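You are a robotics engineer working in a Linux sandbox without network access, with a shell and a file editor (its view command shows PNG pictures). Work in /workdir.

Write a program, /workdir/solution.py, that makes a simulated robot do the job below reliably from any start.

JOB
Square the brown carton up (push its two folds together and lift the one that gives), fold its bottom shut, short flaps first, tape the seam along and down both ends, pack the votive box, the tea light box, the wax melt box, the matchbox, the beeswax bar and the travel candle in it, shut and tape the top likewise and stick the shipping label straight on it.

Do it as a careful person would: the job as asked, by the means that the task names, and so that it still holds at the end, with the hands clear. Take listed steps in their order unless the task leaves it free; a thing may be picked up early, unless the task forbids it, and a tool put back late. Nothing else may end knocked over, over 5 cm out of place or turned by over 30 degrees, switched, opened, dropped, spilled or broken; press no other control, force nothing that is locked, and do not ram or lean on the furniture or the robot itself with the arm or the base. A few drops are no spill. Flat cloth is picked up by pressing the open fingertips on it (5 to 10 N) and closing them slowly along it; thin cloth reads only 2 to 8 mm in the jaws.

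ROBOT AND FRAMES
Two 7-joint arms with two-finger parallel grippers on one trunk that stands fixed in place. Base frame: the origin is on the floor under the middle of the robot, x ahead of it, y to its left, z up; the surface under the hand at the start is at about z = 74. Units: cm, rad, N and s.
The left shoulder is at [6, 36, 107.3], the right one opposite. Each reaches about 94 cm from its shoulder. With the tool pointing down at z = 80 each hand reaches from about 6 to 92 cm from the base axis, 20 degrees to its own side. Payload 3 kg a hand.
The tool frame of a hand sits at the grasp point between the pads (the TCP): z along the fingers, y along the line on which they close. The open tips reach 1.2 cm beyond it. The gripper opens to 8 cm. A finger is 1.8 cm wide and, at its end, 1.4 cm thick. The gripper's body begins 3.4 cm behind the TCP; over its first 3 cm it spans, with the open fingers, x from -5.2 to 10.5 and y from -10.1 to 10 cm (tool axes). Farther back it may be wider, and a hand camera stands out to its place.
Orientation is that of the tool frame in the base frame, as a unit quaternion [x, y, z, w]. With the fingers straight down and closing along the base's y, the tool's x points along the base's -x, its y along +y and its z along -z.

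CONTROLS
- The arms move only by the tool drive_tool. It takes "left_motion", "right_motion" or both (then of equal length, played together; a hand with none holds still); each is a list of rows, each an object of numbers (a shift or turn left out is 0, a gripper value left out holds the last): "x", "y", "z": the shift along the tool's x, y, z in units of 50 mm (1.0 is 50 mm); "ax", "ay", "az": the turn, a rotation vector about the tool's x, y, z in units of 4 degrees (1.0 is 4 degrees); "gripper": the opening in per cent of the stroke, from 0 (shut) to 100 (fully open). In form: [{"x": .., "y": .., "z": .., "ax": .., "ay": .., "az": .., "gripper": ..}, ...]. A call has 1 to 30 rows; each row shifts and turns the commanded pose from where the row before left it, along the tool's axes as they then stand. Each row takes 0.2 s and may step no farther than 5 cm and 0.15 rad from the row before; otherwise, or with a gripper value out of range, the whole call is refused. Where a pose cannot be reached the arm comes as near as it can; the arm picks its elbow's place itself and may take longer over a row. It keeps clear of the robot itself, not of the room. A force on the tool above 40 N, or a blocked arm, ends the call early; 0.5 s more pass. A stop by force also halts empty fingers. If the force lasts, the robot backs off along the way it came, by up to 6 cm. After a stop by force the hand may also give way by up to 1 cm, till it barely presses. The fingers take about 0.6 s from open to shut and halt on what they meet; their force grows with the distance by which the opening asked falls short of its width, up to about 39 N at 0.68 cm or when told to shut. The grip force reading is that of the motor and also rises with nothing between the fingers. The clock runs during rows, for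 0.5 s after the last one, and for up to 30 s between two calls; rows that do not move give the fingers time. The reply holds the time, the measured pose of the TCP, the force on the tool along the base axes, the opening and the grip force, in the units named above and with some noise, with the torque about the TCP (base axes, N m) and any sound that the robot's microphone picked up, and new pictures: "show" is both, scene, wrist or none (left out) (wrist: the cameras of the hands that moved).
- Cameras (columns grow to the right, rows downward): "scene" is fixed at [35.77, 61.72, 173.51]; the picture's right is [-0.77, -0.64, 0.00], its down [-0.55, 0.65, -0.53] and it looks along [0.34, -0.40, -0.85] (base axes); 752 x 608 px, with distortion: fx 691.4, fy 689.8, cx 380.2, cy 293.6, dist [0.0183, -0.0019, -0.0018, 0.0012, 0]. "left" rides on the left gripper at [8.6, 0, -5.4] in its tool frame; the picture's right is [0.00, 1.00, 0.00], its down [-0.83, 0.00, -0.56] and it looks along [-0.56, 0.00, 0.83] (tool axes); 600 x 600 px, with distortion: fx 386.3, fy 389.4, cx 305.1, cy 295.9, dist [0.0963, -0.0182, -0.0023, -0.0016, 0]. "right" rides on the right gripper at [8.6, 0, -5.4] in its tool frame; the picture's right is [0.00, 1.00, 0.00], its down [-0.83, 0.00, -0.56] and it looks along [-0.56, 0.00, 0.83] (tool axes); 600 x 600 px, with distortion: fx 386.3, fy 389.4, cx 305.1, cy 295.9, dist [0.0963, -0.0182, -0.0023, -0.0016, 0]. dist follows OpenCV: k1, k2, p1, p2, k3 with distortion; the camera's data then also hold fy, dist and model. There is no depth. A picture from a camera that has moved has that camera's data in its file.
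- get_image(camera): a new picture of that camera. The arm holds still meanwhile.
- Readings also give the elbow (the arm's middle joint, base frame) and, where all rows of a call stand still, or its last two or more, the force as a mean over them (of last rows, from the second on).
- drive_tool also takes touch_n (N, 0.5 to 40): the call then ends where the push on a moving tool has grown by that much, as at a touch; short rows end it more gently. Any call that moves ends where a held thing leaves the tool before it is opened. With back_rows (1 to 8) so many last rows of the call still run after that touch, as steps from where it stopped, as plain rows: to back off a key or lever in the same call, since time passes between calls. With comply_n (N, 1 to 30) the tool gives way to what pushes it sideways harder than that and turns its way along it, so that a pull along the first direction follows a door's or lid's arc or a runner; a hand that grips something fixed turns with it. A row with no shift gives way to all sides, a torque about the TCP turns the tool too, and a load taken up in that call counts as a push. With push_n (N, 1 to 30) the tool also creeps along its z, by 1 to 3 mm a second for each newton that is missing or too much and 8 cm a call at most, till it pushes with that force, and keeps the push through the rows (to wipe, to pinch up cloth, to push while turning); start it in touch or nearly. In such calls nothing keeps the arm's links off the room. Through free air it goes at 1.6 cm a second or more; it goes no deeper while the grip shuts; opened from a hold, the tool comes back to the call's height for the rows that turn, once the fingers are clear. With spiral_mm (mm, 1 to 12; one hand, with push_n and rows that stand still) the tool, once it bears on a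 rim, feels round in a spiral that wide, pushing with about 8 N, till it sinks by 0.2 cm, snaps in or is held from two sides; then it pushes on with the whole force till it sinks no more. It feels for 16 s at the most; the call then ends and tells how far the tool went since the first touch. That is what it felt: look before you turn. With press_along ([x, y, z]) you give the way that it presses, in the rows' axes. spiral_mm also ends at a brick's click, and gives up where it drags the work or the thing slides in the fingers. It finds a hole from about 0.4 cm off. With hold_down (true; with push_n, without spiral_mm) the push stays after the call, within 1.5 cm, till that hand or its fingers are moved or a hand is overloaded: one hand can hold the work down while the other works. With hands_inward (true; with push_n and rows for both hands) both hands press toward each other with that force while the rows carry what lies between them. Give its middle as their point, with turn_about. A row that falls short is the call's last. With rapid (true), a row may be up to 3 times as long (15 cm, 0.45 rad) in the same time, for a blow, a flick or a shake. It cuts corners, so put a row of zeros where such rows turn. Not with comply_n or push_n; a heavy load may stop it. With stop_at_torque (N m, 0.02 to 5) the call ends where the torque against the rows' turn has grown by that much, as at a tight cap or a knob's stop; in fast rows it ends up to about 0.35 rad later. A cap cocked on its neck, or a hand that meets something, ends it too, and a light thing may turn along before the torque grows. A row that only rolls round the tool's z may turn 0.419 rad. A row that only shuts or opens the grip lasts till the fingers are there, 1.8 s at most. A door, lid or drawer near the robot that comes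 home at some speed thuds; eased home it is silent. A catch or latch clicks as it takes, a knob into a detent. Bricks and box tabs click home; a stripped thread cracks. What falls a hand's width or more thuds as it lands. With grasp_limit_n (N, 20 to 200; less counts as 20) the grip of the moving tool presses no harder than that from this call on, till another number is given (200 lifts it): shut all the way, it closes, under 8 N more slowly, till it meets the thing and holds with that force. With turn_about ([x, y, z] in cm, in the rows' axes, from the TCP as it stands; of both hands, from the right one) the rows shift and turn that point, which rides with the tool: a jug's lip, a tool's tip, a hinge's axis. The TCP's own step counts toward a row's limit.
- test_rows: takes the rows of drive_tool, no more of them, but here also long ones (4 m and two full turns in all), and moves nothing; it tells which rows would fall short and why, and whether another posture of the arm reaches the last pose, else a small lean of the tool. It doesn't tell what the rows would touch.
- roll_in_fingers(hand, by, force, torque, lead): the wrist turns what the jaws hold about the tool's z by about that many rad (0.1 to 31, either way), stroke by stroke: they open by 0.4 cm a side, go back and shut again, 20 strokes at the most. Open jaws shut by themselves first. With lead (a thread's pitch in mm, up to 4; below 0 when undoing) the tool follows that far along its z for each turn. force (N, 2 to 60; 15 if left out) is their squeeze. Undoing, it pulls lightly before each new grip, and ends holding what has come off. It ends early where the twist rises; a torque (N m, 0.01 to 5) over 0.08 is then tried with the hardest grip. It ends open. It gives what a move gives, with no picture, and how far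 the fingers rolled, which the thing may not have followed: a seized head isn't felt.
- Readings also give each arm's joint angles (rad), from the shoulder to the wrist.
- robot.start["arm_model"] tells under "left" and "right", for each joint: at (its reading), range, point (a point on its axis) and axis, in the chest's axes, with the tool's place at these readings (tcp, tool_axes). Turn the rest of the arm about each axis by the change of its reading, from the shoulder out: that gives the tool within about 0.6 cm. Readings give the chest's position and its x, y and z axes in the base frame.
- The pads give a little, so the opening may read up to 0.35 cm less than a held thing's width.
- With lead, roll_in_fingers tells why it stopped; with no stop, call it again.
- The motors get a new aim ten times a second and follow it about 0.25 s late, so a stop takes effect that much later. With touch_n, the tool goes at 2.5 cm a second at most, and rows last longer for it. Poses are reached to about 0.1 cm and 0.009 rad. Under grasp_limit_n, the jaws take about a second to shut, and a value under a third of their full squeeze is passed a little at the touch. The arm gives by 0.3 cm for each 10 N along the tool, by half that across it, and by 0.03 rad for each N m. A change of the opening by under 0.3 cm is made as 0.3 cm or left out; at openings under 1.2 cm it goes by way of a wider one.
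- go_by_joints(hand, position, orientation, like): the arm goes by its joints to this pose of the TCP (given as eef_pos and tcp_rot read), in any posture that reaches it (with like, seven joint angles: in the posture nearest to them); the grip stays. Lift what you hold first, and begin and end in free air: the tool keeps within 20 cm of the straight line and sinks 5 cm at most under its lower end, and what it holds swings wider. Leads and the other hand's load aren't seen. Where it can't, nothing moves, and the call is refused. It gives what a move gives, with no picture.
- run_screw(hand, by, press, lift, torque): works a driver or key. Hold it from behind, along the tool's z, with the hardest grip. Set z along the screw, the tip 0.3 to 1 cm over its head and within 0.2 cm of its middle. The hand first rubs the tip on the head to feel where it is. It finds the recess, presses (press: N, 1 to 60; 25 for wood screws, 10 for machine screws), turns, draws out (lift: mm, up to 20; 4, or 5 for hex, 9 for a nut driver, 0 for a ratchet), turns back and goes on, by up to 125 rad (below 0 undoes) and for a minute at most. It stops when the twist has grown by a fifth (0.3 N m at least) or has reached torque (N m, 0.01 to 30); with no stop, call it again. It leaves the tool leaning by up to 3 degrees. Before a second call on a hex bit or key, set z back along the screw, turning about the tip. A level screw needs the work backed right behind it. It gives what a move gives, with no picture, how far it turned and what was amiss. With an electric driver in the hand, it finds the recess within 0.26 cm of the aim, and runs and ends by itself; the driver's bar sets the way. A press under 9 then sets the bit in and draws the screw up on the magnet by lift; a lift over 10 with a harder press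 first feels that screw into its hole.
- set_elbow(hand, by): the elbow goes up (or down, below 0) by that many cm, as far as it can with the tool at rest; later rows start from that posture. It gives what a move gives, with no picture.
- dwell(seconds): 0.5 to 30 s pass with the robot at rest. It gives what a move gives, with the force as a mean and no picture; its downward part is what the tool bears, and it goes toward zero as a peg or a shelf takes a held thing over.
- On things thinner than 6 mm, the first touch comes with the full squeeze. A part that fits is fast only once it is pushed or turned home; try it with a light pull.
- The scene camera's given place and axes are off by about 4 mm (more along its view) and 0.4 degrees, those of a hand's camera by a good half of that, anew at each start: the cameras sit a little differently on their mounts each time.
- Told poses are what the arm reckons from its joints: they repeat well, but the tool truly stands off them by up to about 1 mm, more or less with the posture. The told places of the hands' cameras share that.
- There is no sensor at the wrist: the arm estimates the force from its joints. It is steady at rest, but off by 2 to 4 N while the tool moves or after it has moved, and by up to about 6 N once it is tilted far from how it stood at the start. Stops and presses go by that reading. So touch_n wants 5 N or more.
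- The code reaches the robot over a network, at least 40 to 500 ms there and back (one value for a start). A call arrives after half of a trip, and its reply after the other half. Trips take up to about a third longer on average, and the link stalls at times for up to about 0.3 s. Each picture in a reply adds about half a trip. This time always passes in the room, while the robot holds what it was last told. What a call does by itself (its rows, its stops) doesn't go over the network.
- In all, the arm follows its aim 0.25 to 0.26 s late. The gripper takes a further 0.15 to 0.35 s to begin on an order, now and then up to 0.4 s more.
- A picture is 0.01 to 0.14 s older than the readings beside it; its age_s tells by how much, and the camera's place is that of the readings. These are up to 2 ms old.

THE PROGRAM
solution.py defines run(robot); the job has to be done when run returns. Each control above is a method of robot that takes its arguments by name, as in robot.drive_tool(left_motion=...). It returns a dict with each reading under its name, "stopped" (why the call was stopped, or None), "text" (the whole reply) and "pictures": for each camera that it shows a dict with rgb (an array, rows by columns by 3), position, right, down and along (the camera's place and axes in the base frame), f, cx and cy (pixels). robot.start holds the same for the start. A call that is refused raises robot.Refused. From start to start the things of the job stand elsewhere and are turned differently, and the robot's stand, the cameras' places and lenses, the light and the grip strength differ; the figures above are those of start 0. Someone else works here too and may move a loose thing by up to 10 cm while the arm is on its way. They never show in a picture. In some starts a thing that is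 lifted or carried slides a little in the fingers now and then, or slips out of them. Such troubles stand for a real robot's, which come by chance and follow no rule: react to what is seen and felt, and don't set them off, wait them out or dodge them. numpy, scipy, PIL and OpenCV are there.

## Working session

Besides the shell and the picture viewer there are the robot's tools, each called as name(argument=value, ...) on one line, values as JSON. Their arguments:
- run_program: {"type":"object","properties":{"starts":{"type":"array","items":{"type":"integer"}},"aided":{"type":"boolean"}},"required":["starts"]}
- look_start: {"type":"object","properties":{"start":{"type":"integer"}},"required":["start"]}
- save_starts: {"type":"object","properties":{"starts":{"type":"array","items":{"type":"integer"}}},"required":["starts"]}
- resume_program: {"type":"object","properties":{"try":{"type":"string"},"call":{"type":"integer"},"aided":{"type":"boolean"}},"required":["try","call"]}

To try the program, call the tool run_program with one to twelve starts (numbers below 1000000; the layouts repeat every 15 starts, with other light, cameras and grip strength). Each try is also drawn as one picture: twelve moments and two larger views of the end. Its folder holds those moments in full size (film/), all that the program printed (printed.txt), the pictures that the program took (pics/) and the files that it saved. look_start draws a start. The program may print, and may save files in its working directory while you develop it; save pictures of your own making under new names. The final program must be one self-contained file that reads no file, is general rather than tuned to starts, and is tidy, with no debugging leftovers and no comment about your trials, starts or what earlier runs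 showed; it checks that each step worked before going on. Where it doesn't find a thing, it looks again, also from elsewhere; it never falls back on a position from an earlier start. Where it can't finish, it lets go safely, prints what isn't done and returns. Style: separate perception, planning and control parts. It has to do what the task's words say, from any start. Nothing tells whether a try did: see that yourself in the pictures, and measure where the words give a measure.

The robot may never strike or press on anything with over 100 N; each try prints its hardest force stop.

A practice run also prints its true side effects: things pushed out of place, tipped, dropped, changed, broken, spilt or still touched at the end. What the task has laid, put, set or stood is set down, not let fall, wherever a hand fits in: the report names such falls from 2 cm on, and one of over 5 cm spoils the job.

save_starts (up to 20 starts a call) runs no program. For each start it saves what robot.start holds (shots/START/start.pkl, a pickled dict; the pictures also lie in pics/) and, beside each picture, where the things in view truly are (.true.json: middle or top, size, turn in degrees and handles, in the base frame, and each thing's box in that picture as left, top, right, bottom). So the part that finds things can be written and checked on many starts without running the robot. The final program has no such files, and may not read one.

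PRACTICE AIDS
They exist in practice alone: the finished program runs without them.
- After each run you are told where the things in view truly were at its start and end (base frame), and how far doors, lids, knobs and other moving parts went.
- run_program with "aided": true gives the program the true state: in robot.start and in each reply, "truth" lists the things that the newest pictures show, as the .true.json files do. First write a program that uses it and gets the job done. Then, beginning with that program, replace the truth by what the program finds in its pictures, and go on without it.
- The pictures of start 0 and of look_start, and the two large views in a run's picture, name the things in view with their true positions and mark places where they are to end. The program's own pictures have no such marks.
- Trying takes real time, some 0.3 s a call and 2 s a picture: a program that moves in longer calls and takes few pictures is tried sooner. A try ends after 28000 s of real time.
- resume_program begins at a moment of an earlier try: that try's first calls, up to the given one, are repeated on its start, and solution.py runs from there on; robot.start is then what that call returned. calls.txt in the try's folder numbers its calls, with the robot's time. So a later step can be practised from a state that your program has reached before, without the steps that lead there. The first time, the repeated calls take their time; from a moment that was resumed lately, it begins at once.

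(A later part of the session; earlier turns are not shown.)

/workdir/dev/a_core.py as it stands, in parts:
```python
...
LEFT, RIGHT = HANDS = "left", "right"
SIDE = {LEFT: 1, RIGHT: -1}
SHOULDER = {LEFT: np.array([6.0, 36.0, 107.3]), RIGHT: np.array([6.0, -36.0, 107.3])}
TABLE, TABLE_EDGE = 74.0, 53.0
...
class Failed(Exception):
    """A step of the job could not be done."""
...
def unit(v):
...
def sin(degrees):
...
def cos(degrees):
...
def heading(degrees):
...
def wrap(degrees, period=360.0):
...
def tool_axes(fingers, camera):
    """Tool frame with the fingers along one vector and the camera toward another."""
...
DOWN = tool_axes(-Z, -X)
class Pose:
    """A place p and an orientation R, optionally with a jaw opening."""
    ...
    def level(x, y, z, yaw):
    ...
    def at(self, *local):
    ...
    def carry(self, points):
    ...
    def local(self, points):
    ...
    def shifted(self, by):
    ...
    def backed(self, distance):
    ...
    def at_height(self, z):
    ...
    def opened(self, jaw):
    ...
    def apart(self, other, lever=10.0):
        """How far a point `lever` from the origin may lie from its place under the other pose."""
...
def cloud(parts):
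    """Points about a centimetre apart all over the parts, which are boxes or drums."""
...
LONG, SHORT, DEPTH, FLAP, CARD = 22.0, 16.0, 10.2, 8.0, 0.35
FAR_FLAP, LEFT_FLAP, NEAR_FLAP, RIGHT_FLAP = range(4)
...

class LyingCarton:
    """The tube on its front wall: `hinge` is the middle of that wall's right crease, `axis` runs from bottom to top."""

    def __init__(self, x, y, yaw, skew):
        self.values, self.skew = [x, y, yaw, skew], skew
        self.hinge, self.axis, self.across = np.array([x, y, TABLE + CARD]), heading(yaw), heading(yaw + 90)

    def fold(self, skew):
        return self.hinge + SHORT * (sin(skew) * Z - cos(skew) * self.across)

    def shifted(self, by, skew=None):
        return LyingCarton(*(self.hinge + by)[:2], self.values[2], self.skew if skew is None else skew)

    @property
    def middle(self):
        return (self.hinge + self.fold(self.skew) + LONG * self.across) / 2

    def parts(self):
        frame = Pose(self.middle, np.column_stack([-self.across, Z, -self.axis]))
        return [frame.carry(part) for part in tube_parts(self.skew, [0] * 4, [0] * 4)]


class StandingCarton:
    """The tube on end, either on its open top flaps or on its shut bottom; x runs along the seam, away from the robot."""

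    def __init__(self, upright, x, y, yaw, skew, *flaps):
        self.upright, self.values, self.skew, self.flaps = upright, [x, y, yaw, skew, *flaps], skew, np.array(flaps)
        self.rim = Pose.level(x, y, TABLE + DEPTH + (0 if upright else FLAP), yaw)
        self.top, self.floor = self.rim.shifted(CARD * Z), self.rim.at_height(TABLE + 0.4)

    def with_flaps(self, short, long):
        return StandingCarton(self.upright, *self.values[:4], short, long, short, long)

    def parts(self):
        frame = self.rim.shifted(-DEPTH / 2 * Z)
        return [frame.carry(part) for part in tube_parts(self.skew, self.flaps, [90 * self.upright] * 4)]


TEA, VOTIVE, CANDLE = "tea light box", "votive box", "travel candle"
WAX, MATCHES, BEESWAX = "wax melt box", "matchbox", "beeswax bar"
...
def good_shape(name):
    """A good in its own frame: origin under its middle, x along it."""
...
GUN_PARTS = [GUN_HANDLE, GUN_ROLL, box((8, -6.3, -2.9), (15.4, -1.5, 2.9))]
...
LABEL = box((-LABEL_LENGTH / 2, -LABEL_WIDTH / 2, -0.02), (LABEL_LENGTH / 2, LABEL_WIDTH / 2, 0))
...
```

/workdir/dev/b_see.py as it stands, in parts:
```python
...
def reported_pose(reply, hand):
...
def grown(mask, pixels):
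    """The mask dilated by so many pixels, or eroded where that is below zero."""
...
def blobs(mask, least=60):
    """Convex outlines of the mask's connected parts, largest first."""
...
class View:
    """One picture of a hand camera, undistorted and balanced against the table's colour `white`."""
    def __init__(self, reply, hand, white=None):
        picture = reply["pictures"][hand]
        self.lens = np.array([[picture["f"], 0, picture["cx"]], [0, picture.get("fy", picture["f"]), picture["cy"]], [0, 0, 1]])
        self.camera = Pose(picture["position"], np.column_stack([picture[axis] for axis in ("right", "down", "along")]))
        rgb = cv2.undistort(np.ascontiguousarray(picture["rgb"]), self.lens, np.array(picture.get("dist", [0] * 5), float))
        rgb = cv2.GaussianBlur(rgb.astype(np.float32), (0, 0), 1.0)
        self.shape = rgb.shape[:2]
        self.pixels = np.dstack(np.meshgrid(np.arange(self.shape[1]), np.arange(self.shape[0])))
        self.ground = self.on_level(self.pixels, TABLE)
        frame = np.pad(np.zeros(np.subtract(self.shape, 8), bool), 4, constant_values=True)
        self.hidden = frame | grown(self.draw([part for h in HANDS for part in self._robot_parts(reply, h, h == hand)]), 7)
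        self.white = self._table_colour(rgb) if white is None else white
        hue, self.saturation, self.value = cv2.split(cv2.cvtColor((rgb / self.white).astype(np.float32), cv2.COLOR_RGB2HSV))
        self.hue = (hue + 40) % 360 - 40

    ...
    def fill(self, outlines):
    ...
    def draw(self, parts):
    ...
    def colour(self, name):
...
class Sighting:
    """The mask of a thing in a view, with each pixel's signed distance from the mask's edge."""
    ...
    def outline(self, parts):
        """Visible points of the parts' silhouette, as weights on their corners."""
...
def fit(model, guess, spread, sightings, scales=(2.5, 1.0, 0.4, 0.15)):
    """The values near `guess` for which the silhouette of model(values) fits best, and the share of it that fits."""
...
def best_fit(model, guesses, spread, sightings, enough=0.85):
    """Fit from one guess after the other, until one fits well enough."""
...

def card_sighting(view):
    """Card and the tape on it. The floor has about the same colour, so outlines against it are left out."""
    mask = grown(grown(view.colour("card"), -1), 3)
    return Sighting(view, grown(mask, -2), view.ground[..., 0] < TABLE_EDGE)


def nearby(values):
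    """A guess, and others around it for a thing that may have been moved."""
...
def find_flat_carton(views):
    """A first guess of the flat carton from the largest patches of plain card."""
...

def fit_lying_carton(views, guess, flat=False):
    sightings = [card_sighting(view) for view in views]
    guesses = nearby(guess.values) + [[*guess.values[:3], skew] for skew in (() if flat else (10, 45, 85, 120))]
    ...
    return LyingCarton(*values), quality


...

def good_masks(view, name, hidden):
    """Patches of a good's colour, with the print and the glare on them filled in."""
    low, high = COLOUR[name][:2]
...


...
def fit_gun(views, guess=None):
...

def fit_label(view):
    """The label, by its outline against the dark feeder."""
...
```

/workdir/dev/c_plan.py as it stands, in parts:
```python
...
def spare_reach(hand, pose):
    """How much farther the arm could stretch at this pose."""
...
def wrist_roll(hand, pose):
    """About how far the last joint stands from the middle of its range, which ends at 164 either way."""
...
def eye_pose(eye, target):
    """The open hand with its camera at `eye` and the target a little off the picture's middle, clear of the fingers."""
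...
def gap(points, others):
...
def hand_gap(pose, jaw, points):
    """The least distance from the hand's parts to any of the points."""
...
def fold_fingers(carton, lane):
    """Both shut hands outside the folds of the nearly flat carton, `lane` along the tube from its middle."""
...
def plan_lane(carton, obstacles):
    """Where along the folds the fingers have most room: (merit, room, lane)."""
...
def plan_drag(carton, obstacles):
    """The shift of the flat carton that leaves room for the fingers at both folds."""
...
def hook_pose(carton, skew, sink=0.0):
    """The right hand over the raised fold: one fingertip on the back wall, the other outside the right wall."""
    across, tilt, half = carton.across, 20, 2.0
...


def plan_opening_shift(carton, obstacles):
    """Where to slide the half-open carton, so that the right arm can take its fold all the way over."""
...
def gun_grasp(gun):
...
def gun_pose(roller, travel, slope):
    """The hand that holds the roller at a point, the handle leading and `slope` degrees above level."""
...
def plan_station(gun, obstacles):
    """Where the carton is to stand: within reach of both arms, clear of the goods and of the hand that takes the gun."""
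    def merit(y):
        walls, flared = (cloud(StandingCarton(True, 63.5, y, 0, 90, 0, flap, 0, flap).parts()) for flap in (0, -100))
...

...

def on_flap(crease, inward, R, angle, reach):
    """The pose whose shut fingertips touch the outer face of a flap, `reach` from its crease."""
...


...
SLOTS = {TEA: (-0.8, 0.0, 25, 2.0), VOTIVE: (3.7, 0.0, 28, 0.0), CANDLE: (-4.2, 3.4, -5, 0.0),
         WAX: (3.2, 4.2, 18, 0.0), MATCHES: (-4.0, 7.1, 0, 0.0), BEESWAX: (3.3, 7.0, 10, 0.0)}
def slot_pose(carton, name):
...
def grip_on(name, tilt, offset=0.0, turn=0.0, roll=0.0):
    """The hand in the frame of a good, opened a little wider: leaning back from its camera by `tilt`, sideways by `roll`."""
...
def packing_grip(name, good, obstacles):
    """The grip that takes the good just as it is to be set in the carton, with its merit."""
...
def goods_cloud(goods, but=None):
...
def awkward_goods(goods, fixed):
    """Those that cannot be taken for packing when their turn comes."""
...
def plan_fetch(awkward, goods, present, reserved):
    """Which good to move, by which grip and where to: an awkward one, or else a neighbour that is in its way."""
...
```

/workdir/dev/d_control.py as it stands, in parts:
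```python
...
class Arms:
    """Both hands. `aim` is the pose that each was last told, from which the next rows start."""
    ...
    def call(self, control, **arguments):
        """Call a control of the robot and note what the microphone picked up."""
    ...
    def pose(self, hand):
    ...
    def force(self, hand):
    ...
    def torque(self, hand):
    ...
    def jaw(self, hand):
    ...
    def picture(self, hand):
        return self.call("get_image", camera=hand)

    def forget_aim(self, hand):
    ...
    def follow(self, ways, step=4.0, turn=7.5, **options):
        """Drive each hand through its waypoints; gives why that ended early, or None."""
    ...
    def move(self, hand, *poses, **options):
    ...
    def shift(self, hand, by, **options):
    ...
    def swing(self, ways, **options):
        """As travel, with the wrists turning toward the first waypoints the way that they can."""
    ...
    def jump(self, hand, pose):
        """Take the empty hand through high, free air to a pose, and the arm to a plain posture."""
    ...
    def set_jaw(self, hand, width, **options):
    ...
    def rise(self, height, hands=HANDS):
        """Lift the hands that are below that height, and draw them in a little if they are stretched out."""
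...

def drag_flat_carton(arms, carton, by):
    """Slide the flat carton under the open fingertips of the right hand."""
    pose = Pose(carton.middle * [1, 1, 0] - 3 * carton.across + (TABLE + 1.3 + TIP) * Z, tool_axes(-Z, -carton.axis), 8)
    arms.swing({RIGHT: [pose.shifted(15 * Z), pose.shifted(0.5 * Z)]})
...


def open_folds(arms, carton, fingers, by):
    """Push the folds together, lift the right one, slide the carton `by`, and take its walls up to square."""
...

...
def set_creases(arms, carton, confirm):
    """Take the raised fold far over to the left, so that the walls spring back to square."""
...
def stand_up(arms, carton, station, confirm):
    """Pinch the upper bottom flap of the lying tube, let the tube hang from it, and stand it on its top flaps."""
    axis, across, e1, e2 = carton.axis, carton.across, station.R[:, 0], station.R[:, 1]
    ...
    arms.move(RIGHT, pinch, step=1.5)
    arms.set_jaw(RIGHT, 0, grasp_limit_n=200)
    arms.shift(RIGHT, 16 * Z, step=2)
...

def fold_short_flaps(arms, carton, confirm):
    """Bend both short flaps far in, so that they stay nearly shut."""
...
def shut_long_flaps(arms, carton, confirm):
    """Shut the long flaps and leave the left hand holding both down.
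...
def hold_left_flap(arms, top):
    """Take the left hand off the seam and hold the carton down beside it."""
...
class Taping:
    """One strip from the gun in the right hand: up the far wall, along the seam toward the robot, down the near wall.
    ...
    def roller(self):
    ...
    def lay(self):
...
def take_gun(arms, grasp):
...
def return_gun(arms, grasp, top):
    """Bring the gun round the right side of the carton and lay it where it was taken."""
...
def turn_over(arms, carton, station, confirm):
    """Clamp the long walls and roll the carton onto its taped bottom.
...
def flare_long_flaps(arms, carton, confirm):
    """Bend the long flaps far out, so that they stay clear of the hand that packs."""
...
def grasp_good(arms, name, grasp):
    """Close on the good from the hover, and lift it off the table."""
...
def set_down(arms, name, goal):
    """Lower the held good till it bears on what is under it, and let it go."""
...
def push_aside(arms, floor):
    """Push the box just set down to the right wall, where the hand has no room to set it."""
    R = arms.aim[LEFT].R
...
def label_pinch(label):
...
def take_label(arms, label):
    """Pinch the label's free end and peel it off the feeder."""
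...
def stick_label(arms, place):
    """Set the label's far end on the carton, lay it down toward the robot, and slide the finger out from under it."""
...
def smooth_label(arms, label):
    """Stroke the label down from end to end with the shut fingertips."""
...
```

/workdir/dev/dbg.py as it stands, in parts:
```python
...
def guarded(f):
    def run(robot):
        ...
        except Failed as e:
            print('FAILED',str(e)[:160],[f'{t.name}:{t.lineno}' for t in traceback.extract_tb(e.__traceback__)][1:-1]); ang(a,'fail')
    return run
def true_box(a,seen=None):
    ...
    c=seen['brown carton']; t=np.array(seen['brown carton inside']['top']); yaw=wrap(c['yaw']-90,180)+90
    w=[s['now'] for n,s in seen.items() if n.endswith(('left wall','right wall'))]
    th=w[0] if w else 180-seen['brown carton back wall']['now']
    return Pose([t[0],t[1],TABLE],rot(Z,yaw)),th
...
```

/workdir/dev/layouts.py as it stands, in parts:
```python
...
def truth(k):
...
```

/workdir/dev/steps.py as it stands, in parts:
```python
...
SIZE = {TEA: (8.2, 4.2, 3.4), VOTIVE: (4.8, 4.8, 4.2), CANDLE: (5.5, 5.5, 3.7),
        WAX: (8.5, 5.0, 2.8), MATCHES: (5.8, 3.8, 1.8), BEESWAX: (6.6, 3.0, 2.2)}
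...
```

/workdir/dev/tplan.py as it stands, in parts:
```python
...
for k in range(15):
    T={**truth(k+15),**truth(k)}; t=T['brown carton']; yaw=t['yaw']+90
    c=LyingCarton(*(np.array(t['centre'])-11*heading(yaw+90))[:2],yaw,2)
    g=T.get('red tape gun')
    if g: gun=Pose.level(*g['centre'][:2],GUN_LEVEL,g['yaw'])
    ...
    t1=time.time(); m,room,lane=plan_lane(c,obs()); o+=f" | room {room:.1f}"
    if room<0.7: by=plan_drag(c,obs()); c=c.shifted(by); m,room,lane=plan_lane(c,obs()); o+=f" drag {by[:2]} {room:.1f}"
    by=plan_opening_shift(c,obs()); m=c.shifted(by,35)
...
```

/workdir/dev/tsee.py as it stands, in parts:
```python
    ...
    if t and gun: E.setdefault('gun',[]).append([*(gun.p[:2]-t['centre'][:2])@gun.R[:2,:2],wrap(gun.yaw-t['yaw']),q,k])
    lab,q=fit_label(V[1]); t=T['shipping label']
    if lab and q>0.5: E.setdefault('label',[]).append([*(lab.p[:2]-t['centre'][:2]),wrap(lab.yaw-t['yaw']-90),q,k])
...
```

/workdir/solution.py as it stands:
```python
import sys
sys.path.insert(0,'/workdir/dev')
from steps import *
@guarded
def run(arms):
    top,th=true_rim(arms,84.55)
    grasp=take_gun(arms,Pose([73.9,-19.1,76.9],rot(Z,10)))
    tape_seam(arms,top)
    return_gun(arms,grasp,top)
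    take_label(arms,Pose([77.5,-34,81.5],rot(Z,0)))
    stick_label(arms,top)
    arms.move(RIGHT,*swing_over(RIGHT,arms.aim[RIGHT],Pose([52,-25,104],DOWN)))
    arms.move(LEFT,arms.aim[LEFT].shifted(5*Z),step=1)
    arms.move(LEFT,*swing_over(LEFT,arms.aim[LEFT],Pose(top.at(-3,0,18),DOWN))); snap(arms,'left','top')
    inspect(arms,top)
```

```bash
cd /workdir/dev; sed -i 's/arms.set_jaw(RIGHT, 0, grasp_limit_n=200)/arms.set_jaw(RIGHT, 0)/' d_control.py
python - <<'E'
s=open('b_see.py').read()
s=s.replace('''def card_sighting(view):
    """Card and the tape on it. The floor has about the same colour, so outlines against it are left out."""
    mask = grown(grown(view.colour("card"), -1), 3)
    return Sighting(view, grown(mask, -2), view.ground[..., 0] < TABLE_EDGE)
''','''def card_sighting(view, covers):
    """Card and the tape on it. The floor has about the same colour, so outlines against it are left out, as against `covers`."""
    mask = grown(grown(view.colour("card"), -1), 3)
    return Sighting(view, grown(mask, -2), (view.ground[..., 0] < TABLE_EDGE) | grown(view.draw(covers), 4))
''')
a=s.index('def fit_lying_carton'); b=s.index('def good_masks')
s=s[:a]+'''def fit_lying_carton(views, guess, covers=(), flat=False):
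    sightings = [card_sighting(view, covers) for view in views]
    guesses = nearby(guess.values)
    guesses[1:1] = [[*guess.values[:3], skew] for skew in (() if flat else (2, 25, 50, 85))]
    values, quality = best_fit(lambda v: LyingCarton(*v).parts(), guesses, [6, 6, 15, 0.1 if flat else 20], sightings, 0.72)
    return LyingCarton(*values), quality


def fit_standing_carton(views, guess, covers=()):
    sightings = [card_sighting(view, covers) for view in views]
    guesses = nearby(guess.values)
    guesses[1:1] = [guess.with_flaps(*flaps).values for flaps in ((0, 0), (78, 0), (78, 40), (90, 90), (78, -58), (0, -58))]
    values, quality = best_fit(lambda v: StandingCarton(guess.upright, *v).parts(), guesses, [6, 6, 15, 4, 12, 12, 12, 12], sightings, 0.7)
    return StandingCarton(guess.upright, *values), quality


def agreement(views, parts, covers):
    """The share of the parts' visible outline that lies on an edge of card; 1 where too little of it shows to tell."""
    sightings = [card_sighting(view, covers) for view in views]
    misses = np.concatenate([sighting.misses(parts, sighting.outline(parts)) for sighting in sightings])
    return float(np.mean(np.abs(misses) < 0.9)) if len(misses) > 25 else 1.0


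'''+s[b:]
s=s.replace('''def fit_label(view):''','''def fit_stuck_label(view, guess):
    """The label on the carton's top."""
    top = view.draw([(guess * Pose.level(0, 0, 0, 0)).carry(LABEL * 1.7)])
    patches = blobs(grown(grown(grown(top & (view.saturation < 0.2) & (view.value > 1.1), -2), 8), -6), 800)
    if not patches:
        return guess, 0.0
    values, quality = fit(lambda v: [Pose.level(*v[:2], guess.p[2], v[2]).carry(LABEL)], [*guess.p[:2], guess.yaw], [3, 3, 20],
                          [Sighting(view, view.fill(patches[:1]))], (1.0, 0.5, 0.25, 0.12))
    return Pose.level(*values[:2], guess.p[2], values[2]), quality


def fit_label(view):''').replace("(guess * Pose.level(0, 0, 0, 0)).carry","guess.carry")
open('b_see.py','w').write(s)
E
cat > e_job.py <<'E'
from d_control import *  #D
from b_see import *  #D


# ======================================================================================================================
# The job: look, plan, act, and check each step
# ======================================================================================================================

PARK = {LEFT: Pose([44, 46, 110], DOWN, 8), RIGHT: Pose([44, -36, 110], DOWN, 8)}
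GOODS_LOOKS = [((56, 44, 120), (72, 44)), ((58, 22, 116), (78, 22)), ((58, 62, 116), (76, 60)),
               ((70, 46, 114), (78, 36)), ((44, 36, 114), (62, 36)), ((58, 12, 118), (72, -4))]
TOOL_LOOKS = [((56, -26, 120), (74, -26)), ((60, -42, 114), (78, -38)), ((58, -12, 116), (76, -18)), ((48, -34, 114), (68, -30))]


class Job:
    """What is known of the table, and the steps that change it."""

    def __init__(self, robot):
        self.arms = Arms(robot)
        self.white, self.goods, self.packed = {}, {}, []
        self.carton = self.gun = self.label = self.station = None
        self.put_back = None

    # Looking ----------------------------------------------------------------------------------------------------------

    def view(self, hand):
        reply = self.arms.picture(hand)
        view = View(reply, hand, self.white.get(hand))
        self.white[hand] = view.white
        keep(reply, hand, view)  #D
        return view

    def look(self, hand, eye, target):
        self.arms.rise(106, [hand])
        self.arms.jump(hand, eye_pose(eye, (*target, TABLE)[:3]))
        return self.view(hand)

    def park(self, hand):
        self.arms.rise(106, [hand])
        self.arms.jump(hand, PARK[hand])

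    def gun_parts(self):
        return [self.gun.carry(part) for part in GUN_PARTS] if self.gun else []

    def loose_parts(self):
        return self.gun_parts() + [pose.carry(good_shape(name)) for name, pose in self.goods.items()]

    def lookalikes(self):
        """What has a colour like that of card."""
        return self.gun_parts()[1:2] + [pose.carry(good_shape(name)) for name, pose in self.goods.items() if name in (CANDLE, BEESWAX)]

    def note_goods(self, view):
        """Update the places of the goods on the table that this view shows, and give their names."""
        found = find_goods(view, [name for name in SLOTS if name not in self.packed], self.gun_parts() + self.carton_cover())
        self.goods.update(found)
        return set(found)

    def carton_cover(self):
        return self.carton.parts() if isinstance(self.carton, StandingCarton) else []

    def find_goods(self, names):
        missing = set(names)
        for eye, target in GOODS_LOOKS:
            missing -= self.note_goods(self.look(LEFT, eye, target))
            if not missing:
                return
        for name in missing:
            self.goods.pop(name, None)
        raise Failed(f"the {' and the '.join(sorted(missing))} cannot be found")

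    def find_gun(self):
        for eye, target in TOOL_LOOKS:
            gun, quality = fit_gun([self.look(RIGHT, eye, target)], self.gun)
            cmp_flat("red tape gun", gun, quality)  #D
            if quality > 0.55:
                self.gun = gun
                return
        raise Failed("the tape gun cannot be found")

    def find_label(self):
        for eye, target in TOOL_LOOKS:
            label, quality = fit_label(self.look(RIGHT, eye, target))
            cmp_flat("shipping label", label, quality)  #D
            if quality > 0.35:
                return label
        raise Failed("the label cannot be found")

    def find_carton(self, guess, offsets=((-20, 22), (-22, 12), (-8, 28)), hands=HANDS, flat=False):
        """Fit the carton to views from both sides, and from other places if it does not fit."""
        standing = isinstance(guess, StandingCarton)
        middle = guess.rim.p if standing else guess.middle
        for x, y in offsets:
            views = [self.look(hand, (middle[0] + x, middle[1] + SIDE[hand] * y, max(middle[2] + 23, 112)), middle - 3 * Z) for hand in hands]
            carton, quality = (fit_standing_carton(views, guess, self.lookalikes()) if standing
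                               else fit_lying_carton(views, guess, self.lookalikes(), flat))
            cmp_carton(carton, quality, views)  #D
            if quality > 0.5:
                self.carton = carton
                return carton
        raise Failed("the carton is not where or as it should be")

    def confirm_carton(self):
        """From just above the carton: has anybody moved it since it was looked at?"""
        share = agreement([self.view(hand) for hand in HANDS], self.carton.parts(), self.lookalikes())
        say(f"confirm {share:.2f}")  #D
        if share < 0.2:
            raise Failed("the carton has moved")

    # Trying again -----------------------------------------------------------------------------------------------------

    def let_go(self):
        """Put back what a hand holds, and take both hands clear."""
        for hand in HANDS:
            self.arms.forget_aim(hand)
        put_back, self.put_back = self.put_back, None
        try:
            if put_back:
                put_back()
        except Failed as why:
            print("Could not put a thing back:", why)
        for hand in HANDS:
            if put_back is None or self.arms.jaw(hand) < 1.5:
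                self.arms.set_jaw(hand, min(self.arms.jaw(hand) + 1.2, 8))
        self.arms.follow({hand: [self.arms.aim[hand].backed(4)] for hand in HANDS}, step=1)
        self.arms.rise(108)

    def persist(self, step, *arguments, tries=3):
        """Do a step that begins by looking and ends by checking, anew where it fails."""
        for _ in range(tries - 1):
            try:
                return step(*arguments)
            except Failed as why:
                print(f"Trying again: {why}")
                failed(self)  #D
                self.let_go()
        return step(*arguments)

    # The goods --------------------------------------------------------------------------------------------------------

    def pick(self, name, grip):
        """Hover over the good, look at it once more, and take it."""
        arms, good = self.arms, self.goods[name]
        hover = (good * grip).backed(8).opened(8)
        high = hover.at_height(max(hover.p[2], 99 if self.carton_cover() else 90))
        high = high.shifted(max(0, 2 - spare_reach(LEFT, high)) * unit(SHOULDER[LEFT] - high.p))
        arms.rise(high.p[2], [LEFT])
        arms.swing({LEFT: [high, hover]})
        before = dict(self.goods)
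        seen = self.note_goods(self.view(LEFT))
        cmp_flat(name, self.goods[name] if name in seen else None, 0)  #D
        if name not in seen or any(np.linalg.norm(self.goods[n].p - before[n].p) > 2.2 for n in seen & set(before)):
            raise Failed(f"things are not where they were near the {name}")
        turn = 0 if name == CANDLE else wrap(self.goods[name].yaw - good.yaw, 90 if name == VOTIVE else 180)
        self.goods[name] = Pose.level(*self.goods[name].p, good.yaw + turn)
        grasp = self.goods[name] * grip
        self.put_back = lambda: self.drop_off(name, grasp)
        grasp_good(arms, name, grasp)

    def drop_off(self, name, grasp):
        """Take the good that is in the fingers back to where it stood."""
        if self.arms.jaw(LEFT) > 1.5:
            if np.linalg.norm((self.arms.aim[LEFT].p - grasp.p)[:2]) > 4:
                self.arms.rise(99, [LEFT])
                self.arms.swing({LEFT: [grasp.opened(None).at_height(95)]})
            set_down(self.arms, name, grasp.opened(None))

    def move_good(self, name, grip, place):
        self.pick(name, grip)
        goal = (place * grip).opened(None)
        height = 99 if self.carton_cover() else goal.p[2] + 7
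        self.arms.rise(height, [LEFT])
        self.arms.swing({LEFT: [goal.at_height(height)]}, step=3, turn=6)
        set_down(self.arms, name, goal)
        self.put_back, self.goods[name] = None, place
        self.arms.move(LEFT, self.arms.aim[LEFT].backed(6), step=1.5)

    def packing_obstacles(self):
        return cloud(self.carton_cover() or StandingCarton(True, *self.station.p[:2], 0, 90, 0, -58, 0, -58).parts())

    def make_reachable(self, awkward):
        """Move one good, so that those named come nearer to being ready for packing."""
        present, reserved = cloud(self.carton.parts() + self.gun_parts()), self.packing_obstacles()
        if not self.carton_cover():
            reserved = np.vstack([reserved, cloud(self.carton.shifted(4 * self.carton.across).parts())])
        self.move_good(*plan_fetch(awkward, self.goods, present, reserved))

    def lay_out_goods(self):
        """While the carton is still flat and out of the way, fetch the goods that stand far off or too close together."""
        for _ in range(8):
            awkward = awkward_goods(self.goods, self.packing_obstacles())
            if not awkward:
                return
            try:
                self.make_reachable(awkward)
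            except Failed as why:
                print(f"Trying again: {why}")
                failed(self)  #D
                self.let_go()
            self.find_goods(SLOTS)

    def pack_good(self, name):
        arms = self.arms
        for _ in range(4):
            self.find_goods([name])
            merit, grip = packing_grip(name, self.goods[name], np.vstack([self.packing_obstacles(), goods_cloud(self.goods, name)]))
            if merit > 0:
                break
            self.make_reachable([name])
        else:
            raise Failed(f"there is no room to take the {name}")
        self.pick(name, grip)
        goal = (slot_pose(self.carton, name) * grip_on(name, *SLOTS[name][2:])).opened(None)
        arms.rise(99, [LEFT])
        arms.swing({LEFT: [goal.at_height(99)]}, step=3, turn=6)
        set_down(arms, name, goal)
        self.put_back = None
        self.packed.append(name)
        del self.goods[name]
        if name == TEA:
            push_aside(arms, self.carton.floor)
        arms.shift(LEFT, 4 * Z, step=1)
        arms.rise(101, [LEFT])
        see_packed(self, name)  #D

    def pack(self):
        self.persist(self.flare)
        self.park(RIGHT)
        for name in SLOTS:
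            self.persist(self.pack_good, name, tries=4)

    # The carton -------------------------------------------------------------------------------------------------------

    def survey(self):
        views = [self.look(LEFT, *GOODS_LOOKS[0]), self.look(RIGHT, *TOOL_LOOKS[0])]
        self.find_gun()
        self.find_goods(SLOTS)
        guess = find_flat_carton(views) or find_flat_carton([self.look(LEFT, *GOODS_LOOKS[-1])])
        if not guess:
            raise Failed("the carton cannot be found")
        self.find_carton(fit_lying_carton(views, guess, self.lookalikes(), flat=True)[0], flat=True)
        self.station = plan_station(self.gun, cloud(self.gun_parts()))
        self.park(RIGHT)

    def open_up(self):
        carton = self.find_carton(self.carton)
        for _ in range(2):
            if carton.skew < 6 and plan_lane(carton, cloud(self.loose_parts()))[1] < 0.7:
                by = plan_drag(carton, cloud(self.loose_parts()))
                say(f"drag {by[:2]}")  #D
                drag_flat_carton(self.arms, carton, by)
                carton = self.find_carton(carton.shifted(by))
        if carton.skew < 25:
            lane = plan_lane(carton, cloud(self.loose_parts()))[2]
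            self.arms.swing({hand: [pose.shifted(22 * Z), pose.shifted(12 * Z)] for hand, pose in fold_fingers(carton, lane).items()})
            self.confirm_carton()
            by = plan_opening_shift(carton, cloud(self.loose_parts()))
            open_folds(self.arms, carton, fold_fingers(carton, lane), by)
            if self.find_carton(carton.shifted(by, 38)).skew < 25:
                raise Failed("the carton did not open")

    def square(self):
        if self.carton.skew < 25:
            self.persist(self.open_up)
        elif self.find_carton(self.carton).skew < 25:
            raise Failed("the carton has fallen flat")
        if self.carton.skew < 70:
            set_creases(self.arms, self.carton, self.confirm_carton)
            if self.find_carton(self.carton.shifted(0, 83)).skew < 70:
                raise Failed("the carton does not stay square")

    def stand(self):
        carton = self.find_carton(self.carton)
        self.station = plan_station(self.gun, cloud(self.loose_parts()))
        self.park(LEFT)
        stand_up(self.arms, carton, self.station, self.confirm_carton)
        self.find_carton(StandingCarton(False, *self.station.p[:2], 0, carton.skew, 0, 0, 0, 0))

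    def shut(self):
        """Shut the upper end, which the left hand then holds down."""
        carton = self.find_carton(self.carton)
        long = carton.flaps[[LEFT_FLAP, RIGHT_FLAP]]
        if max(long) < 20:
            fold_short_flaps(self.arms, carton, self.confirm_carton)
            carton = self.find_carton(carton.with_flaps(78, long.mean()))
            if min(carton.flaps[[FAR_FLAP, NEAR_FLAP]]) < 45:
                raise Failed("a short flap did not stay down")
        shut_long_flaps(self.arms, carton, self.confirm_carton)
        carton = self.find_carton(carton.with_flaps(90, 90), ((-4, 30), (4, 28), (-10, 32)), [RIGHT])
        if min(carton.flaps[[LEFT_FLAP, RIGHT_FLAP]]) < 70:
            raise Failed("a long flap is not shut")

    def pick_gun(self):
        for _ in range(3):
            self.find_gun()
            grasp = gun_grasp(self.gun)
            self.arms.swing({RIGHT: [grasp.opened(8).shifted(28 * Z), grasp.opened(8).shifted(13 * Z)]})
            gun, quality = fit_gun([self.view(RIGHT)], self.gun)
            cmp_flat("red tape gun", gun, quality)  #D
            if quality > 0.5 and gun.apart(self.gun) < 2.5:
                self.gun, grasp = gun, gun_grasp(gun)
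                take_gun(self.arms, grasp.opened(6))
                return grasp
        raise Failed("the tape gun does not stay where it was seen")

    def shut_and_tape(self):
        self.shut()
        top, grasp = self.carton.top, self.pick_gun()
        self.put_back = lambda: return_gun(self.arms, grasp, top)
        self.arms.move(RIGHT, grasp.shifted(26 * Z), step=2.5)
        Taping(self.arms, top).lay()
        self.put_back = None
        return_gun(self.arms, grasp, top)
        self.arms.shift(LEFT, 4 * Z, step=1)
        if min(self.find_carton(self.carton).flaps[[LEFT_FLAP, RIGHT_FLAP]]) < 72:
            raise Failed("the tape does not hold the flaps")

    def turn_upright(self):
        self.station = plan_station(self.gun, cloud(self.loose_parts()))
        turn_over(self.arms, self.find_carton(self.carton), self.station, self.confirm_carton)
        self.find_carton(StandingCarton(True, *self.station.p[:2], 0, 90, 0, 0, 0, 0))

    def flare(self):
        carton = self.find_carton(self.carton)
        flare_long_flaps(self.arms, carton, self.confirm_carton)
        if max(self.find_carton(carton.with_flaps(0, -58)).flaps[[LEFT_FLAP, RIGHT_FLAP]]) > -40:
            raise Failed("the long flaps do not stay out of the way")

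    def put_label_on(self):
        arms, top = self.arms, self.find_carton(self.carton).top
        arms.swing({LEFT: [Pose(top.at(0, 14, 16), tool_axes(-Z, top.R[:, 1]), 8)]})
        hold_left_flap(arms, top)
        label = self.find_label()
        arms.swing({RIGHT: [eye_pose(label.at(-16, 0, 20), label.p)]})
        label, quality = fit_label(self.view(RIGHT))
        cmp_flat("shipping label", label, quality)  #D
        if quality < 0.35:
            raise Failed("the label is not where it was seen")
        arms.swing({RIGHT: [label_pinch(label).shifted(16 * Z - 8 * label.R[:, 0])]})
        take_label(arms, label)
        self.view(RIGHT)  #D
        place = top * Pose.level(0, -3.5, 0, 0)
        stick_label(arms, place)
        smooth_label(arms, place)
        arms.shift(LEFT, 4 * Z, step=1)
        self.park(LEFT)
        stuck, quality = fit_stuck_label(self.look(RIGHT, place.at(-14, -8, 28), place.p), place)
        cmp_flat("shipping label", stuck, quality); say(f"label off {top.local(stuck.p).round(1)} {stuck.yaw - top.yaw:.1f}")  #D
        if quality < 0.4:
            raise Failed("the label does not lie on the carton")


def run(robot):
    job = Job(robot)
    steps = [("find the things", job.survey, 2),
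             ("lay the goods out", job.lay_out_goods, 2),
             ("square the carton up", job.square, 3),
             ("stand it bottom up", job.stand, 3),
             ("shut and tape the bottom", job.shut_and_tape, 3),
             ("turn the carton over", job.turn_upright, 3),
             ("pack the goods", job.pack, 1),
             ("shut and tape the top", job.shut_and_tape, 3),
             ("stick the label on", job.put_label_on, 2)]
    steps = restore(job, steps)  #D
    for done, (what, step, tries) in enumerate(steps):
        if stage(job, what): return  #D
        try:
            job.persist(step, tries=tries)
        except Failed as why:
            failed(job)  #D
            print(f"Stopped: {why}. Not done: {'; '.join(what for what, _, _ in steps[done:])}.")
            job.let_go()
            return
    job.park(RIGHT)
    print("The carton is packed, taped and labelled.")
E
cat > dbg2.py <<'E'
import os, pickle, sys, traceback
from a_core import *  #D
DBG = dict(calls=0, shots=[], truth={}, resume=None, until=None, line=[], n=0, abort=False)
def say(s): print(s, end='; ')
def count(control): DBG['calls'] += 1
def where(): return '<'.join(f'{t.name}' for t in reversed(traceback.extract_stack()[-7:-2]) if t.name not in ('follow','drive','move','shift','press','travel','swing','persist','run','<module>'))
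def note(arms, why): say(f"!{DBG['calls']} {where()}: {str(why)[:130]}")
def rep(a, tag=''):
    say(tag + ' ' + ' '.join(f"{h[0].upper()}{a.pose(h).p.round(1).tolist()}F{a.force(h).round().astype(int).tolist()}w{a.jaw(h):.1f}" for h in HANDS).replace(', ', ','))
def tlog(t, tag):
    a = t.arms; r = t.roller()
    say(f"{tag.replace('on the ','')} {r[0]:.1f},{r[2]:.2f} T{a.torque(RIGHT)@t.e2:.1f} Fz{a.force(RIGHT)[2]:.0f}" + (f" w{a.jaw(RIGHT):.1f}" if abs(a.jaw(RIGHT)-2.2) > 0.1 else '') + ' ' + ''.join(s[0] for s in a.sounds))
def keep(reply, hand, view):
    T = reply.get('truth') or []
    T = {t['name']: t for t in (T['things'] if isinstance(T, dict) else T)}
    DBG['shots'] = DBG['shots'][-1:] + [T]; DBG['n'] = DBG['calls']
    pickle.dump((dict(reply), hand, view.white), open(f"v{DBG['calls']:03d}{hand[0]}.pkl", 'wb'))
def cmp_flat(name, pose, q):
    t = DBG['shots'][-1].get(name); n = name.split()[-1 if name[0] in 'rs' else 0][:3]
    if pose is None: return say(f"{n}@{DBG['n']} unseen")
    if not t: return say(f"{n} q{q:.2f}") if q else None
    e = (pose.p - t['centre'])[:2]; a = 0 if name == CANDLE else wrap(pose.yaw - t['yaw'], 90)
    say(f"{n} e{e[0]:.1f},{e[1]:.1f},{a:.0f}" + (f" q{q:.2f}" if q else ''))
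def cmp_carton(c, q, views):
    T = {}
    for s in DBG['shots'][-len(views):]: T.update(s)
    o = f"C@{DBG['n']} q{q:.2f} " + ','.join(f'{v:.1f}' if i < 2 else f'{v:.0f}' for i, v in enumerate(c.values))
    try:
        t = T['brown carton']; w = [s['now'] for n, s in T.items() if n.endswith(('left wall', 'right wall'))]
        th = w[0] if w else 180 - T['brown carton back wall']['now']
        if isinstance(c, LyingCarton):
            e = c.hinge + 11 * c.across - t['centre']; o += f" e{e[0]:.1f},{e[1]:.1f},{wrap(c.values[2]-t['yaw']-90):.0f},{c.skew-th:.0f}"
        else:
            e1 = heading(wrap(t['yaw'], 180)); f = np.array(t['centre']); e2 = np.cross(Z, e1)
            n = np.sign((c.rim.p - f) @ e2); e = c.rim.p - (f + n * e2 * (0.2 + 8 * sin(th)) + heading(t['yaw']) * 8 * cos(th))
            o += f" e{e[0]:.1f},{e[1]:.1f},{wrap(c.values[2]-t['yaw'],180):.0f} th{th:.0f} " + ''.join(f"{k.split()[2][0]}{s['now']:.0f}" for k, s in sorted(T.items()) if ('top flap' if c.upright else 'bottom flap') in k)
    except Exception: pass
    say(o)
def failed(job):
    e = sys.exc_info()[1]; print(f"FAILED@{DBG['calls']}", [f'{t.name}:{t.lineno}' for t in traceback.extract_tb(e.__traceback__)][1:-1]); rep(job.arms)
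    if DBG['abort']: raise SystemExit
def see_packed(job, name):
    job.view(LEFT); t = DBG['shots'][-1].get(name)
    if t: say(f"in {job.carton.floor.local(t['centre']).round(1).tolist()} y{wrap(t['yaw']-job.carton.floor.yaw-90,90):.0f} t{t['tilt']}".replace(', ', ','))
def stage(job, what):
    print(f"\n[{DBG['calls']}] {what.split()[0]}:", end=' ')
    pickle.dump({k: plain(v) for k, v in job.__dict__.items() if k not in ('arms', 'put_back')}, open(f"state{DBG['calls']}.pkl", 'wb'))
    DBG.setdefault('stages', []).append(what); pickle.dump(what, open(f"what{DBG['calls']}.pkl", 'wb'))
    return DBG['until'] is not None and DBG['until'] in what
def plain(v):
    if isinstance(v, dict): return {k: plain(x) for k, x in v.items()}
    if isinstance(v, Pose): return ('Pose', v.p, v.R)
    if isinstance(v, LyingCarton): return ('LyingCarton', *v.values)
    if isinstance(v, StandingCarton): return ('StandingCarton', v.upright, *v.values)
    return v
def unplain(v):
    if isinstance(v, dict): return {k: unplain(x) for k, x in v.items()}
    return globals()[v[0]](*v[1:]) if isinstance(v, tuple) else v
def restore(job, steps):
    if not DBG['resume']: return steps
    folder, n = DBG['resume']; DBG['calls'] = n
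    job.__dict__.update(unplain(pickle.load(open(f'/workdir/runs/{folder}/state{n}.pkl', 'rb'))))
    what = pickle.load(open(f'/workdir/runs/{folder}/what{n}.pkl', 'rb'))
    return steps[[s[0] for s in steps].index(what):]
E
cat > build.py <<'E'
"""build.py [final] [key=value ...] -> /workdir/solution.py"""
import sys,re,os
os.chdir('/workdir/dev'); final='final' in sys.argv; out=[]
for f in ['a_core','b_see','c_plan']+([] if final else ['dbg2'])+['d_control','e_job']:
    L=[l for l in open(f+'.py').read().split('\n') if not (l.endswith('#D') and (final or l.startswith('from ')))]
    out.append('\n'.join(L).strip('\n'))
s='\n\n\n'.join(out)+'\n'
if not final: s+=''.join(f"DBG[{a.split('=')[0]!r}] = {a.split('=',1)[1]}\n" for a in sys.argv[1:])
open('/workdir/solution.py','w').write(s); compile(s,'solution','exec'); print(len(s.split('\n')),'lines')
E
python build.py abort=True; python -m pyflakes ../solution.py 2>&1 | head
```

```text
1791 lines
python3.13: No module named pyflakes
```

run_program(starts=[1], aided=true)

```text
start 1: the program crashed; ended at 3 s after 2 calls; force stops 0; side effects: none; picture: runs/059_start1/film.png
truly, at the start (base frame, cm): brown carton middle [73.0, 18.0, 74.2], turned -90.0 degrees; votive box middle [73.2, 57.1, 76.1], turned 25.0 degrees; brown carton inside top [68.5, 18.0, 82.3], turned -90.0 degrees; tea light box middle [73.5, 46.4, 75.7], turned -29.0 degrees; wax melt box middle [85.4, 47.4, 75.4], turned -173.0 degrees; matchbox middle [67.3, 34.0, 74.9], turned -155.0 degrees; beeswax bar middle [86.1, 36.8, 75.1], turned -153.0 degrees; travel candle middle [65.2, 56.2, 75.8], turned 12.0 degrees; shipping label middle [77.5, -34.0, 81.5], turned -90.0 degrees; red tape gun middle [73.9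, -19.1, 76.9], turned 10.0 degrees; brown carton right bottom flap middle [64.3, -1.0, 74.5], turned to -0.0 degrees (shut 90.0, open 0.0); brown carton right wall middle [73.0, -1.0, 74.5], turned to 2.0 degrees (shut 90.0, open 0.0); brown carton back bottom flap middle [63.9, 2.0, 75.1], turned to 0.0 degrees (shut 90.0, open 0.0); brown carton back wall middle [73.0, 2.0, 75.1], turned to 178.0 degrees (shut 90.0, open 0.0); brown carton right top flap middle [81.7, -1.0, 74.5], turned to -0.0 degrees (shut 90.0, open 0.0); brown carton back top flap middle [82.1, 2.0, 75.1], turned to 0.0 degrees (shut 90.0, open 0.0)
truly, at the end (base frame, cm): brown carton middle [73.0, 18.0, 74.2], turned -90.0 degrees; votive box middle [73.2, 57.1, 76.1], turned 25.0 degrees; brown carton inside top [68.5, 18.0, 82.3], turned -90.0 degrees; tea light box middle [73.5, 46.4, 75.7], turned -29.0 degrees; wax melt box middle [85.4, 47.4, 75.4], turned -173.0 degrees; matchbox middle [67.3, 34.0, 74.9], turned -155.0 degrees; beeswax bar middle [86.1, 36.8, 75.1], turned -153.0 degrees; travel candle middle [65.2, 56.2, 75.8], turned 12.0 degrees; shipping label middle [77.5, -34.0, 81.5], turned -90.0 degrees; red tape gun middle [73.9, -19.1, 76.9], turned 10.0 degrees; brown carton right bottom flap middle [64.3, -1.0, 74.5], turned to -0.0 degrees (shut 90.0, open 0.0); brown carton right wall middle [73.0, -1.0, 74.5], turned to 2.0 degrees (shut 90.0, open 0.0); brown carton back bottom flap middle [63.9, 2.0, 75.1], turned to 0.0 degrees (shut 90.0, open 0.0); brown carton back wall middle [73.0, 2.0, 75.1], turned to 178.0 degrees (shut 90.0, open 0.0); brown carton right top flap middle [81.7, -1.0, 74.5], turned to -0.0 degrees (shut 90.0, open 0.0); brown carton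 back top flap middle [82.1, 2.0, 75.1], turned to 0.0 degrees (shut 90.0, open 0.0)
truly, parts that move: brown carton right bottom flap turns from 90 (shut) to 0 (open) degrees: -0 at the start, -0 to -0 on the way, -0 at the end; brown carton right wall turns from 90 (shut) to 0 (open) degrees: 2 at the start, 2 to 2 on the way, 2 at the end; brown carton back bottom flap turns from 90 (shut) to 0 (open) degrees: 0 at the start, 0 to 0 on the way, 0 at the end; brown carton back wall turns from 90 (shut) to 0 (open) degrees: 178 at the start, 178 to 178 on the way, 178 at the end; brown carton right top flap turns from 90 (shut) to 0 (open) degrees: -0 at the start, -0 to -0 on the way, -0 at the end; brown carton back top flap turns from 90 (shut) to 0 (open) degrees: 0 at the start, 0 to 0 on the way, 0 at the end

[0] find: Traceback (most recent call last):
  File "<frozen runpy>", line 203, in _run_module_as_main
  File "<frozen runpy>", line 88, in _run_code
  File "solution.py", line 1782, in run
    job.persist(step, tries=tries)
    ~~~~~~~~~~~^^^^^^^^^^^^^^^^^^^
  File "solution.py", line 1546, in persist
    return step(*arguments)
  File "solution.py", line 1649, in survey
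    views = [self.look(LEFT, *GOODS_LOOKS[0]), self.look(RIGHT, *TOOL_LOOKS[0])]
             ~~~~~~~~~^^^^^^^^^^^^^^^^^^^^^^^
  File "solution.py", line 1451, in look
    return self.view(hand)
           ~~~~~~~~~^^^^^^
  File "solution.py", line 1443, in view
    view = View(reply, hand, self.white.get(hand))
  File "solution.py", line 299, in __init__
    self.hidden = frame | grown(self.draw([part for h in HANDS for part in self._robot_parts(reply, h, h == hand)]), 7)
                                                                           ~~~~~~~~~~~~~~~~~^^^^^^^^^^^^^^^^^^^^^
  File "solution.py", line 306, in _robot_parts
    pose, boxes = reported_pose(reply, hand), hand_boxes(reply[hand + "_gripper_width"])
                  ~~~~~~~~~~~~~^^^^^^^^^^^^^
  File "solution.py", line 271, in reported_pose
    return Pose(reply[hand + "_eef_pos"], Rotation.from_quat(reply[hand + "_tcp_rot"]).as_matrix())
                ~~~~~^^^^^^^^^^^^^^^^^^^
KeyError: 'left_eef_pos'
```

```bash
cd /workdir/dev; python - <<'E'
s=open('d_control.py').read()
s=s.replace('''        return self.call("get_image", camera=hand)''','''        """A new picture, together with the latest readings."""
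        return {**self.reply, **self.call("get_image", camera=hand)}''')
open('d_control.py','w').write(s)
E
cat > mock.py <<'E'
"""Dry run of solution.py: kinematic robot, perception replaced by nominal answers; prints reach problems."""
import sys,os,pickle,types,numpy as np
from layouts import truth
os.makedirs('/tmp/mock',exist_ok=True); os.chdir('/tmp/mock')
G={}; exec(compile(open('/workdir/solution.py').read(),'solution.py','exec'),G); globals().update({k:v for k,v in G.items() if k[0]!='_'})
k=int(sys.argv[1]); T={**truth(k+15),**truth(k)}; S=pickle.load(open(f'/workdir/shots/{k}/start.pkl','rb'))
if 'DBG' in G: G['DBG'].update(resume=None,until=None); G['say']=G['keep']=G['tlog']=G['rep']=G['cmp_flat']=G['cmp_carton']=G['see_packed']=lambda *a,**k:None
class R:
    Refused=type('Refused',(Exception,),{}); start=S; n=0; t=0
    P={h:reported_pose(S,h) for h in HANDS}; w={h:8 for h in HANDS}
    def reply(s):
        s.n+=1; r=dict(stopped=None,text='heard: rip, snap',pictures=S['pictures'])
        for h in HANDS: r.update({h+'_eef_pos':s.P[h].p,h+'_tcp_rot':Rotation.from_matrix(s.P[h].R).as_quat(),h+'_force':[0,0,0],h+'_torque':[0,-s.n*0.2,0],h+'_gripper_width':s.w[h],h+'_elbow':S[h+'_elbow']})
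        return r
    def check(s,h):
        import traceback
        sp,ro=spare_reach(h,s.P[h]),wrist_roll(h,s.P[h]); f=[t.name for t in traceback.extract_stack()][-7:-3]
        if sp<0.5 and (h,f[0],f[1]) not in seen: seen.add((h,f[0],f[1])); print(' reach',h,f,s.P[h].p.round(),round(sp,1))
    def drive_tool(s,**a):
        for h in HANDS:
            for r in a.get(h+'_motion',[]):
                d=np.array([r[c] for c in 'xyz'])*5; v=np.array([r['a'+c] for c in 'xyz'])*np.radians(4); assert np.linalg.norm(d)<=5 and np.linalg.norm(v)<=.15
                s.P[h]=s.P[h]*Pose(d,Rotation.from_rotvec(v).as_matrix()); s.check(h)
                if 'gripper' in r:
                    s.w[h]=r['gripper']/12.5
                    if not r['gripper']: s.w[h]=2.2 if h==RIGHT else SIZE[G['cur']][1] if 'cur' in G else 0
        s.t+=0.8+0.2*len(a.get('left_motion') or a['right_motion']); return s.reply()
    def go_by_joints(s,hand,position,orientation,like): s.P[hand]=Pose(position,Rotation.from_quat(orientation).as_matrix()); s.check(hand); s.t+=3; return s.reply()
    def get_image(s,camera): s.n+=1; return dict(text='',pictures=S['pictures'])
    def dwell(s,seconds): return s.reply()
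seen=set(); t=T['brown carton']; yaw=t['yaw']+90; c0=LyingCarton(*(np.array(t['centre'])-11*heading(yaw+90))[:2],yaw,2)
g=T.get('red tape gun',dict(centre=[74,-22],yaw=5)); gun=Pose.level(*g['centre'][:2],GUN_LEVEL,g['yaw']); lab=Pose.level(*T['shipping label']['centre'],T['shipping label']['yaw']+90)
goods={n:Pose.level(*T[n]['centre'][:2],74,T[n]['yaw']) for n in SIZE}
G.update(View=lambda *a:types.SimpleNamespace(white=1),find_flat_carton=lambda v:c0,fit_lying_carton=lambda v,g,*a,**k:(g,1),fit_standing_carton=lambda v,g,*a,**k:(g,1),
  agreement=lambda *a:1,fit_gun=lambda *a:(gun,1),fit_label=lambda v:(lab,1),fit_stuck_label=lambda v,g:(g,1),find_goods=lambda v,names,*a,**k:{n:goods[n] for n in names})
exec(open('/workdir/dev/mock_extra.py').read())
J=G['Job']; pk,mv=J.pick,J.move_good
def pick(s,name,*a): G['cur']=name; return pk(s,name,*a)
def move(s,name,grip,place): mv(s,name,grip,place); goods[name]=place
J.pick,J.move_good=pick,move
r=R(); G['run'](r); print(r.n,'calls',round(r.t),'s')
E
touch mock_extra.py; python build.py abort=True; for k in 1 0 6; do python mock.py $k 2>&1 | tr '\n' ' ' | cut -c1-1500; echo; done
```

```text
1792 lines
 [0] find:  [13] lay:  [29] square:  reach right ['swing', 'travel', 'drive', 'follow'] [73.  7. 92.] 0.2  reach right ['press', 'move', 'drive', 'follow'] [73.  7. 77.] -0.2  [91] stand:  [112] shut:  reach right ['up_far_wall', 'travel', 'drive', 'follow'] [ 75. -14. 107.] 0.5  [195] turn:  [219] pack:  [344] shut:  [431] stick: The carton is packed, taped and labelled. 469 calls 932 s 

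 [0] find:  [14] lay:  [30] square:  [83] stand:  [104] shut:  reach right ['up_far_wall', 'travel', 'drive', 'follow'] [ 77. -17. 106.] 0.5  [186] turn:  [210] pack:  [334] shut:  [420] stick: The carton is packed, taped and labelled. 458 calls 913 s 

 [0] find:  [15] lay:  [63] square:  [125] stand:  [146] shut:  reach right ['up_far_wall', 'travel', 'drive', 'follow'] [ 74.  -7. 107.] 0.3  reach right ['up_far_wall', 'move', 'drive', 'follow'] [ 81.  12. 106.] 0.1  [229] turn:  [253] pack:  [377] shut:  [464] stick: The carton is packed, taped and labelled. 502 calls 986 s 
```

```bash
cd /workdir/dev; python - <<'E'
s=open('d_control.py').read()
a=s.index('def drag_flat_carton'); b=s.index('def open_folds')
s=s[:a]+s[a:b].replace('RIGHT','LEFT').replace('right hand','left hand').replace(" - 3 * carton.across","")+s[b:]
open('d_control.py','w').write(s)
s=open('c_plan.py').read()
a=s.index('    def merit(y):'); b=s.index('def on_flap')
s=s[:a]+'''    def merit(spot):
        walls, flared = (cloud(StandingCarton(True, *spot, 0, 90, 0, flap, 0, flap).parts()) for flap in (0, -100))
        reach = spare_reach(RIGHT, gun_pose([spot[0] + LONG / 2 + 4.3, spot[1], TABLE + 5], -X, 87))
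        return (min(gap(walls, obstacles), hand_gap(gun_grasp(gun), 6, walls), 4) + min(gap(flared, obstacles), 5) / 3
                + min(reach, 1.5) - abs(spot[0] - 63) / 4 - abs(spot[1] - 9) / 8)

    return Pose.level(*max(((x, y) for x in (61, 62, 63) for y in range(4, 15)), key=merit), TABLE, 0)


'''+s[b:]
open('c_plan.py','w').write(s)
E
python build.py abort=True; for k in 1 6; do python mock.py $k 2>&1 | tr '\n' ' ' | cut -c1-1500; echo; done
```

```text
1794 lines
 [0] find:  [13] lay:  [29] square:  [91] stand:  [112] shut:  [195] turn:  [219] pack:  [344] shut:  [431] stick: The carton is packed, taped and labelled. 469 calls 933 s 

 [0] find:  [15] lay:  [63] square:  [125] stand:  [146] shut:  [229] turn:  [253] pack:  [377] shut:  [464] stick: The carton is packed, taped and labelled. 502 calls 988 s 
```

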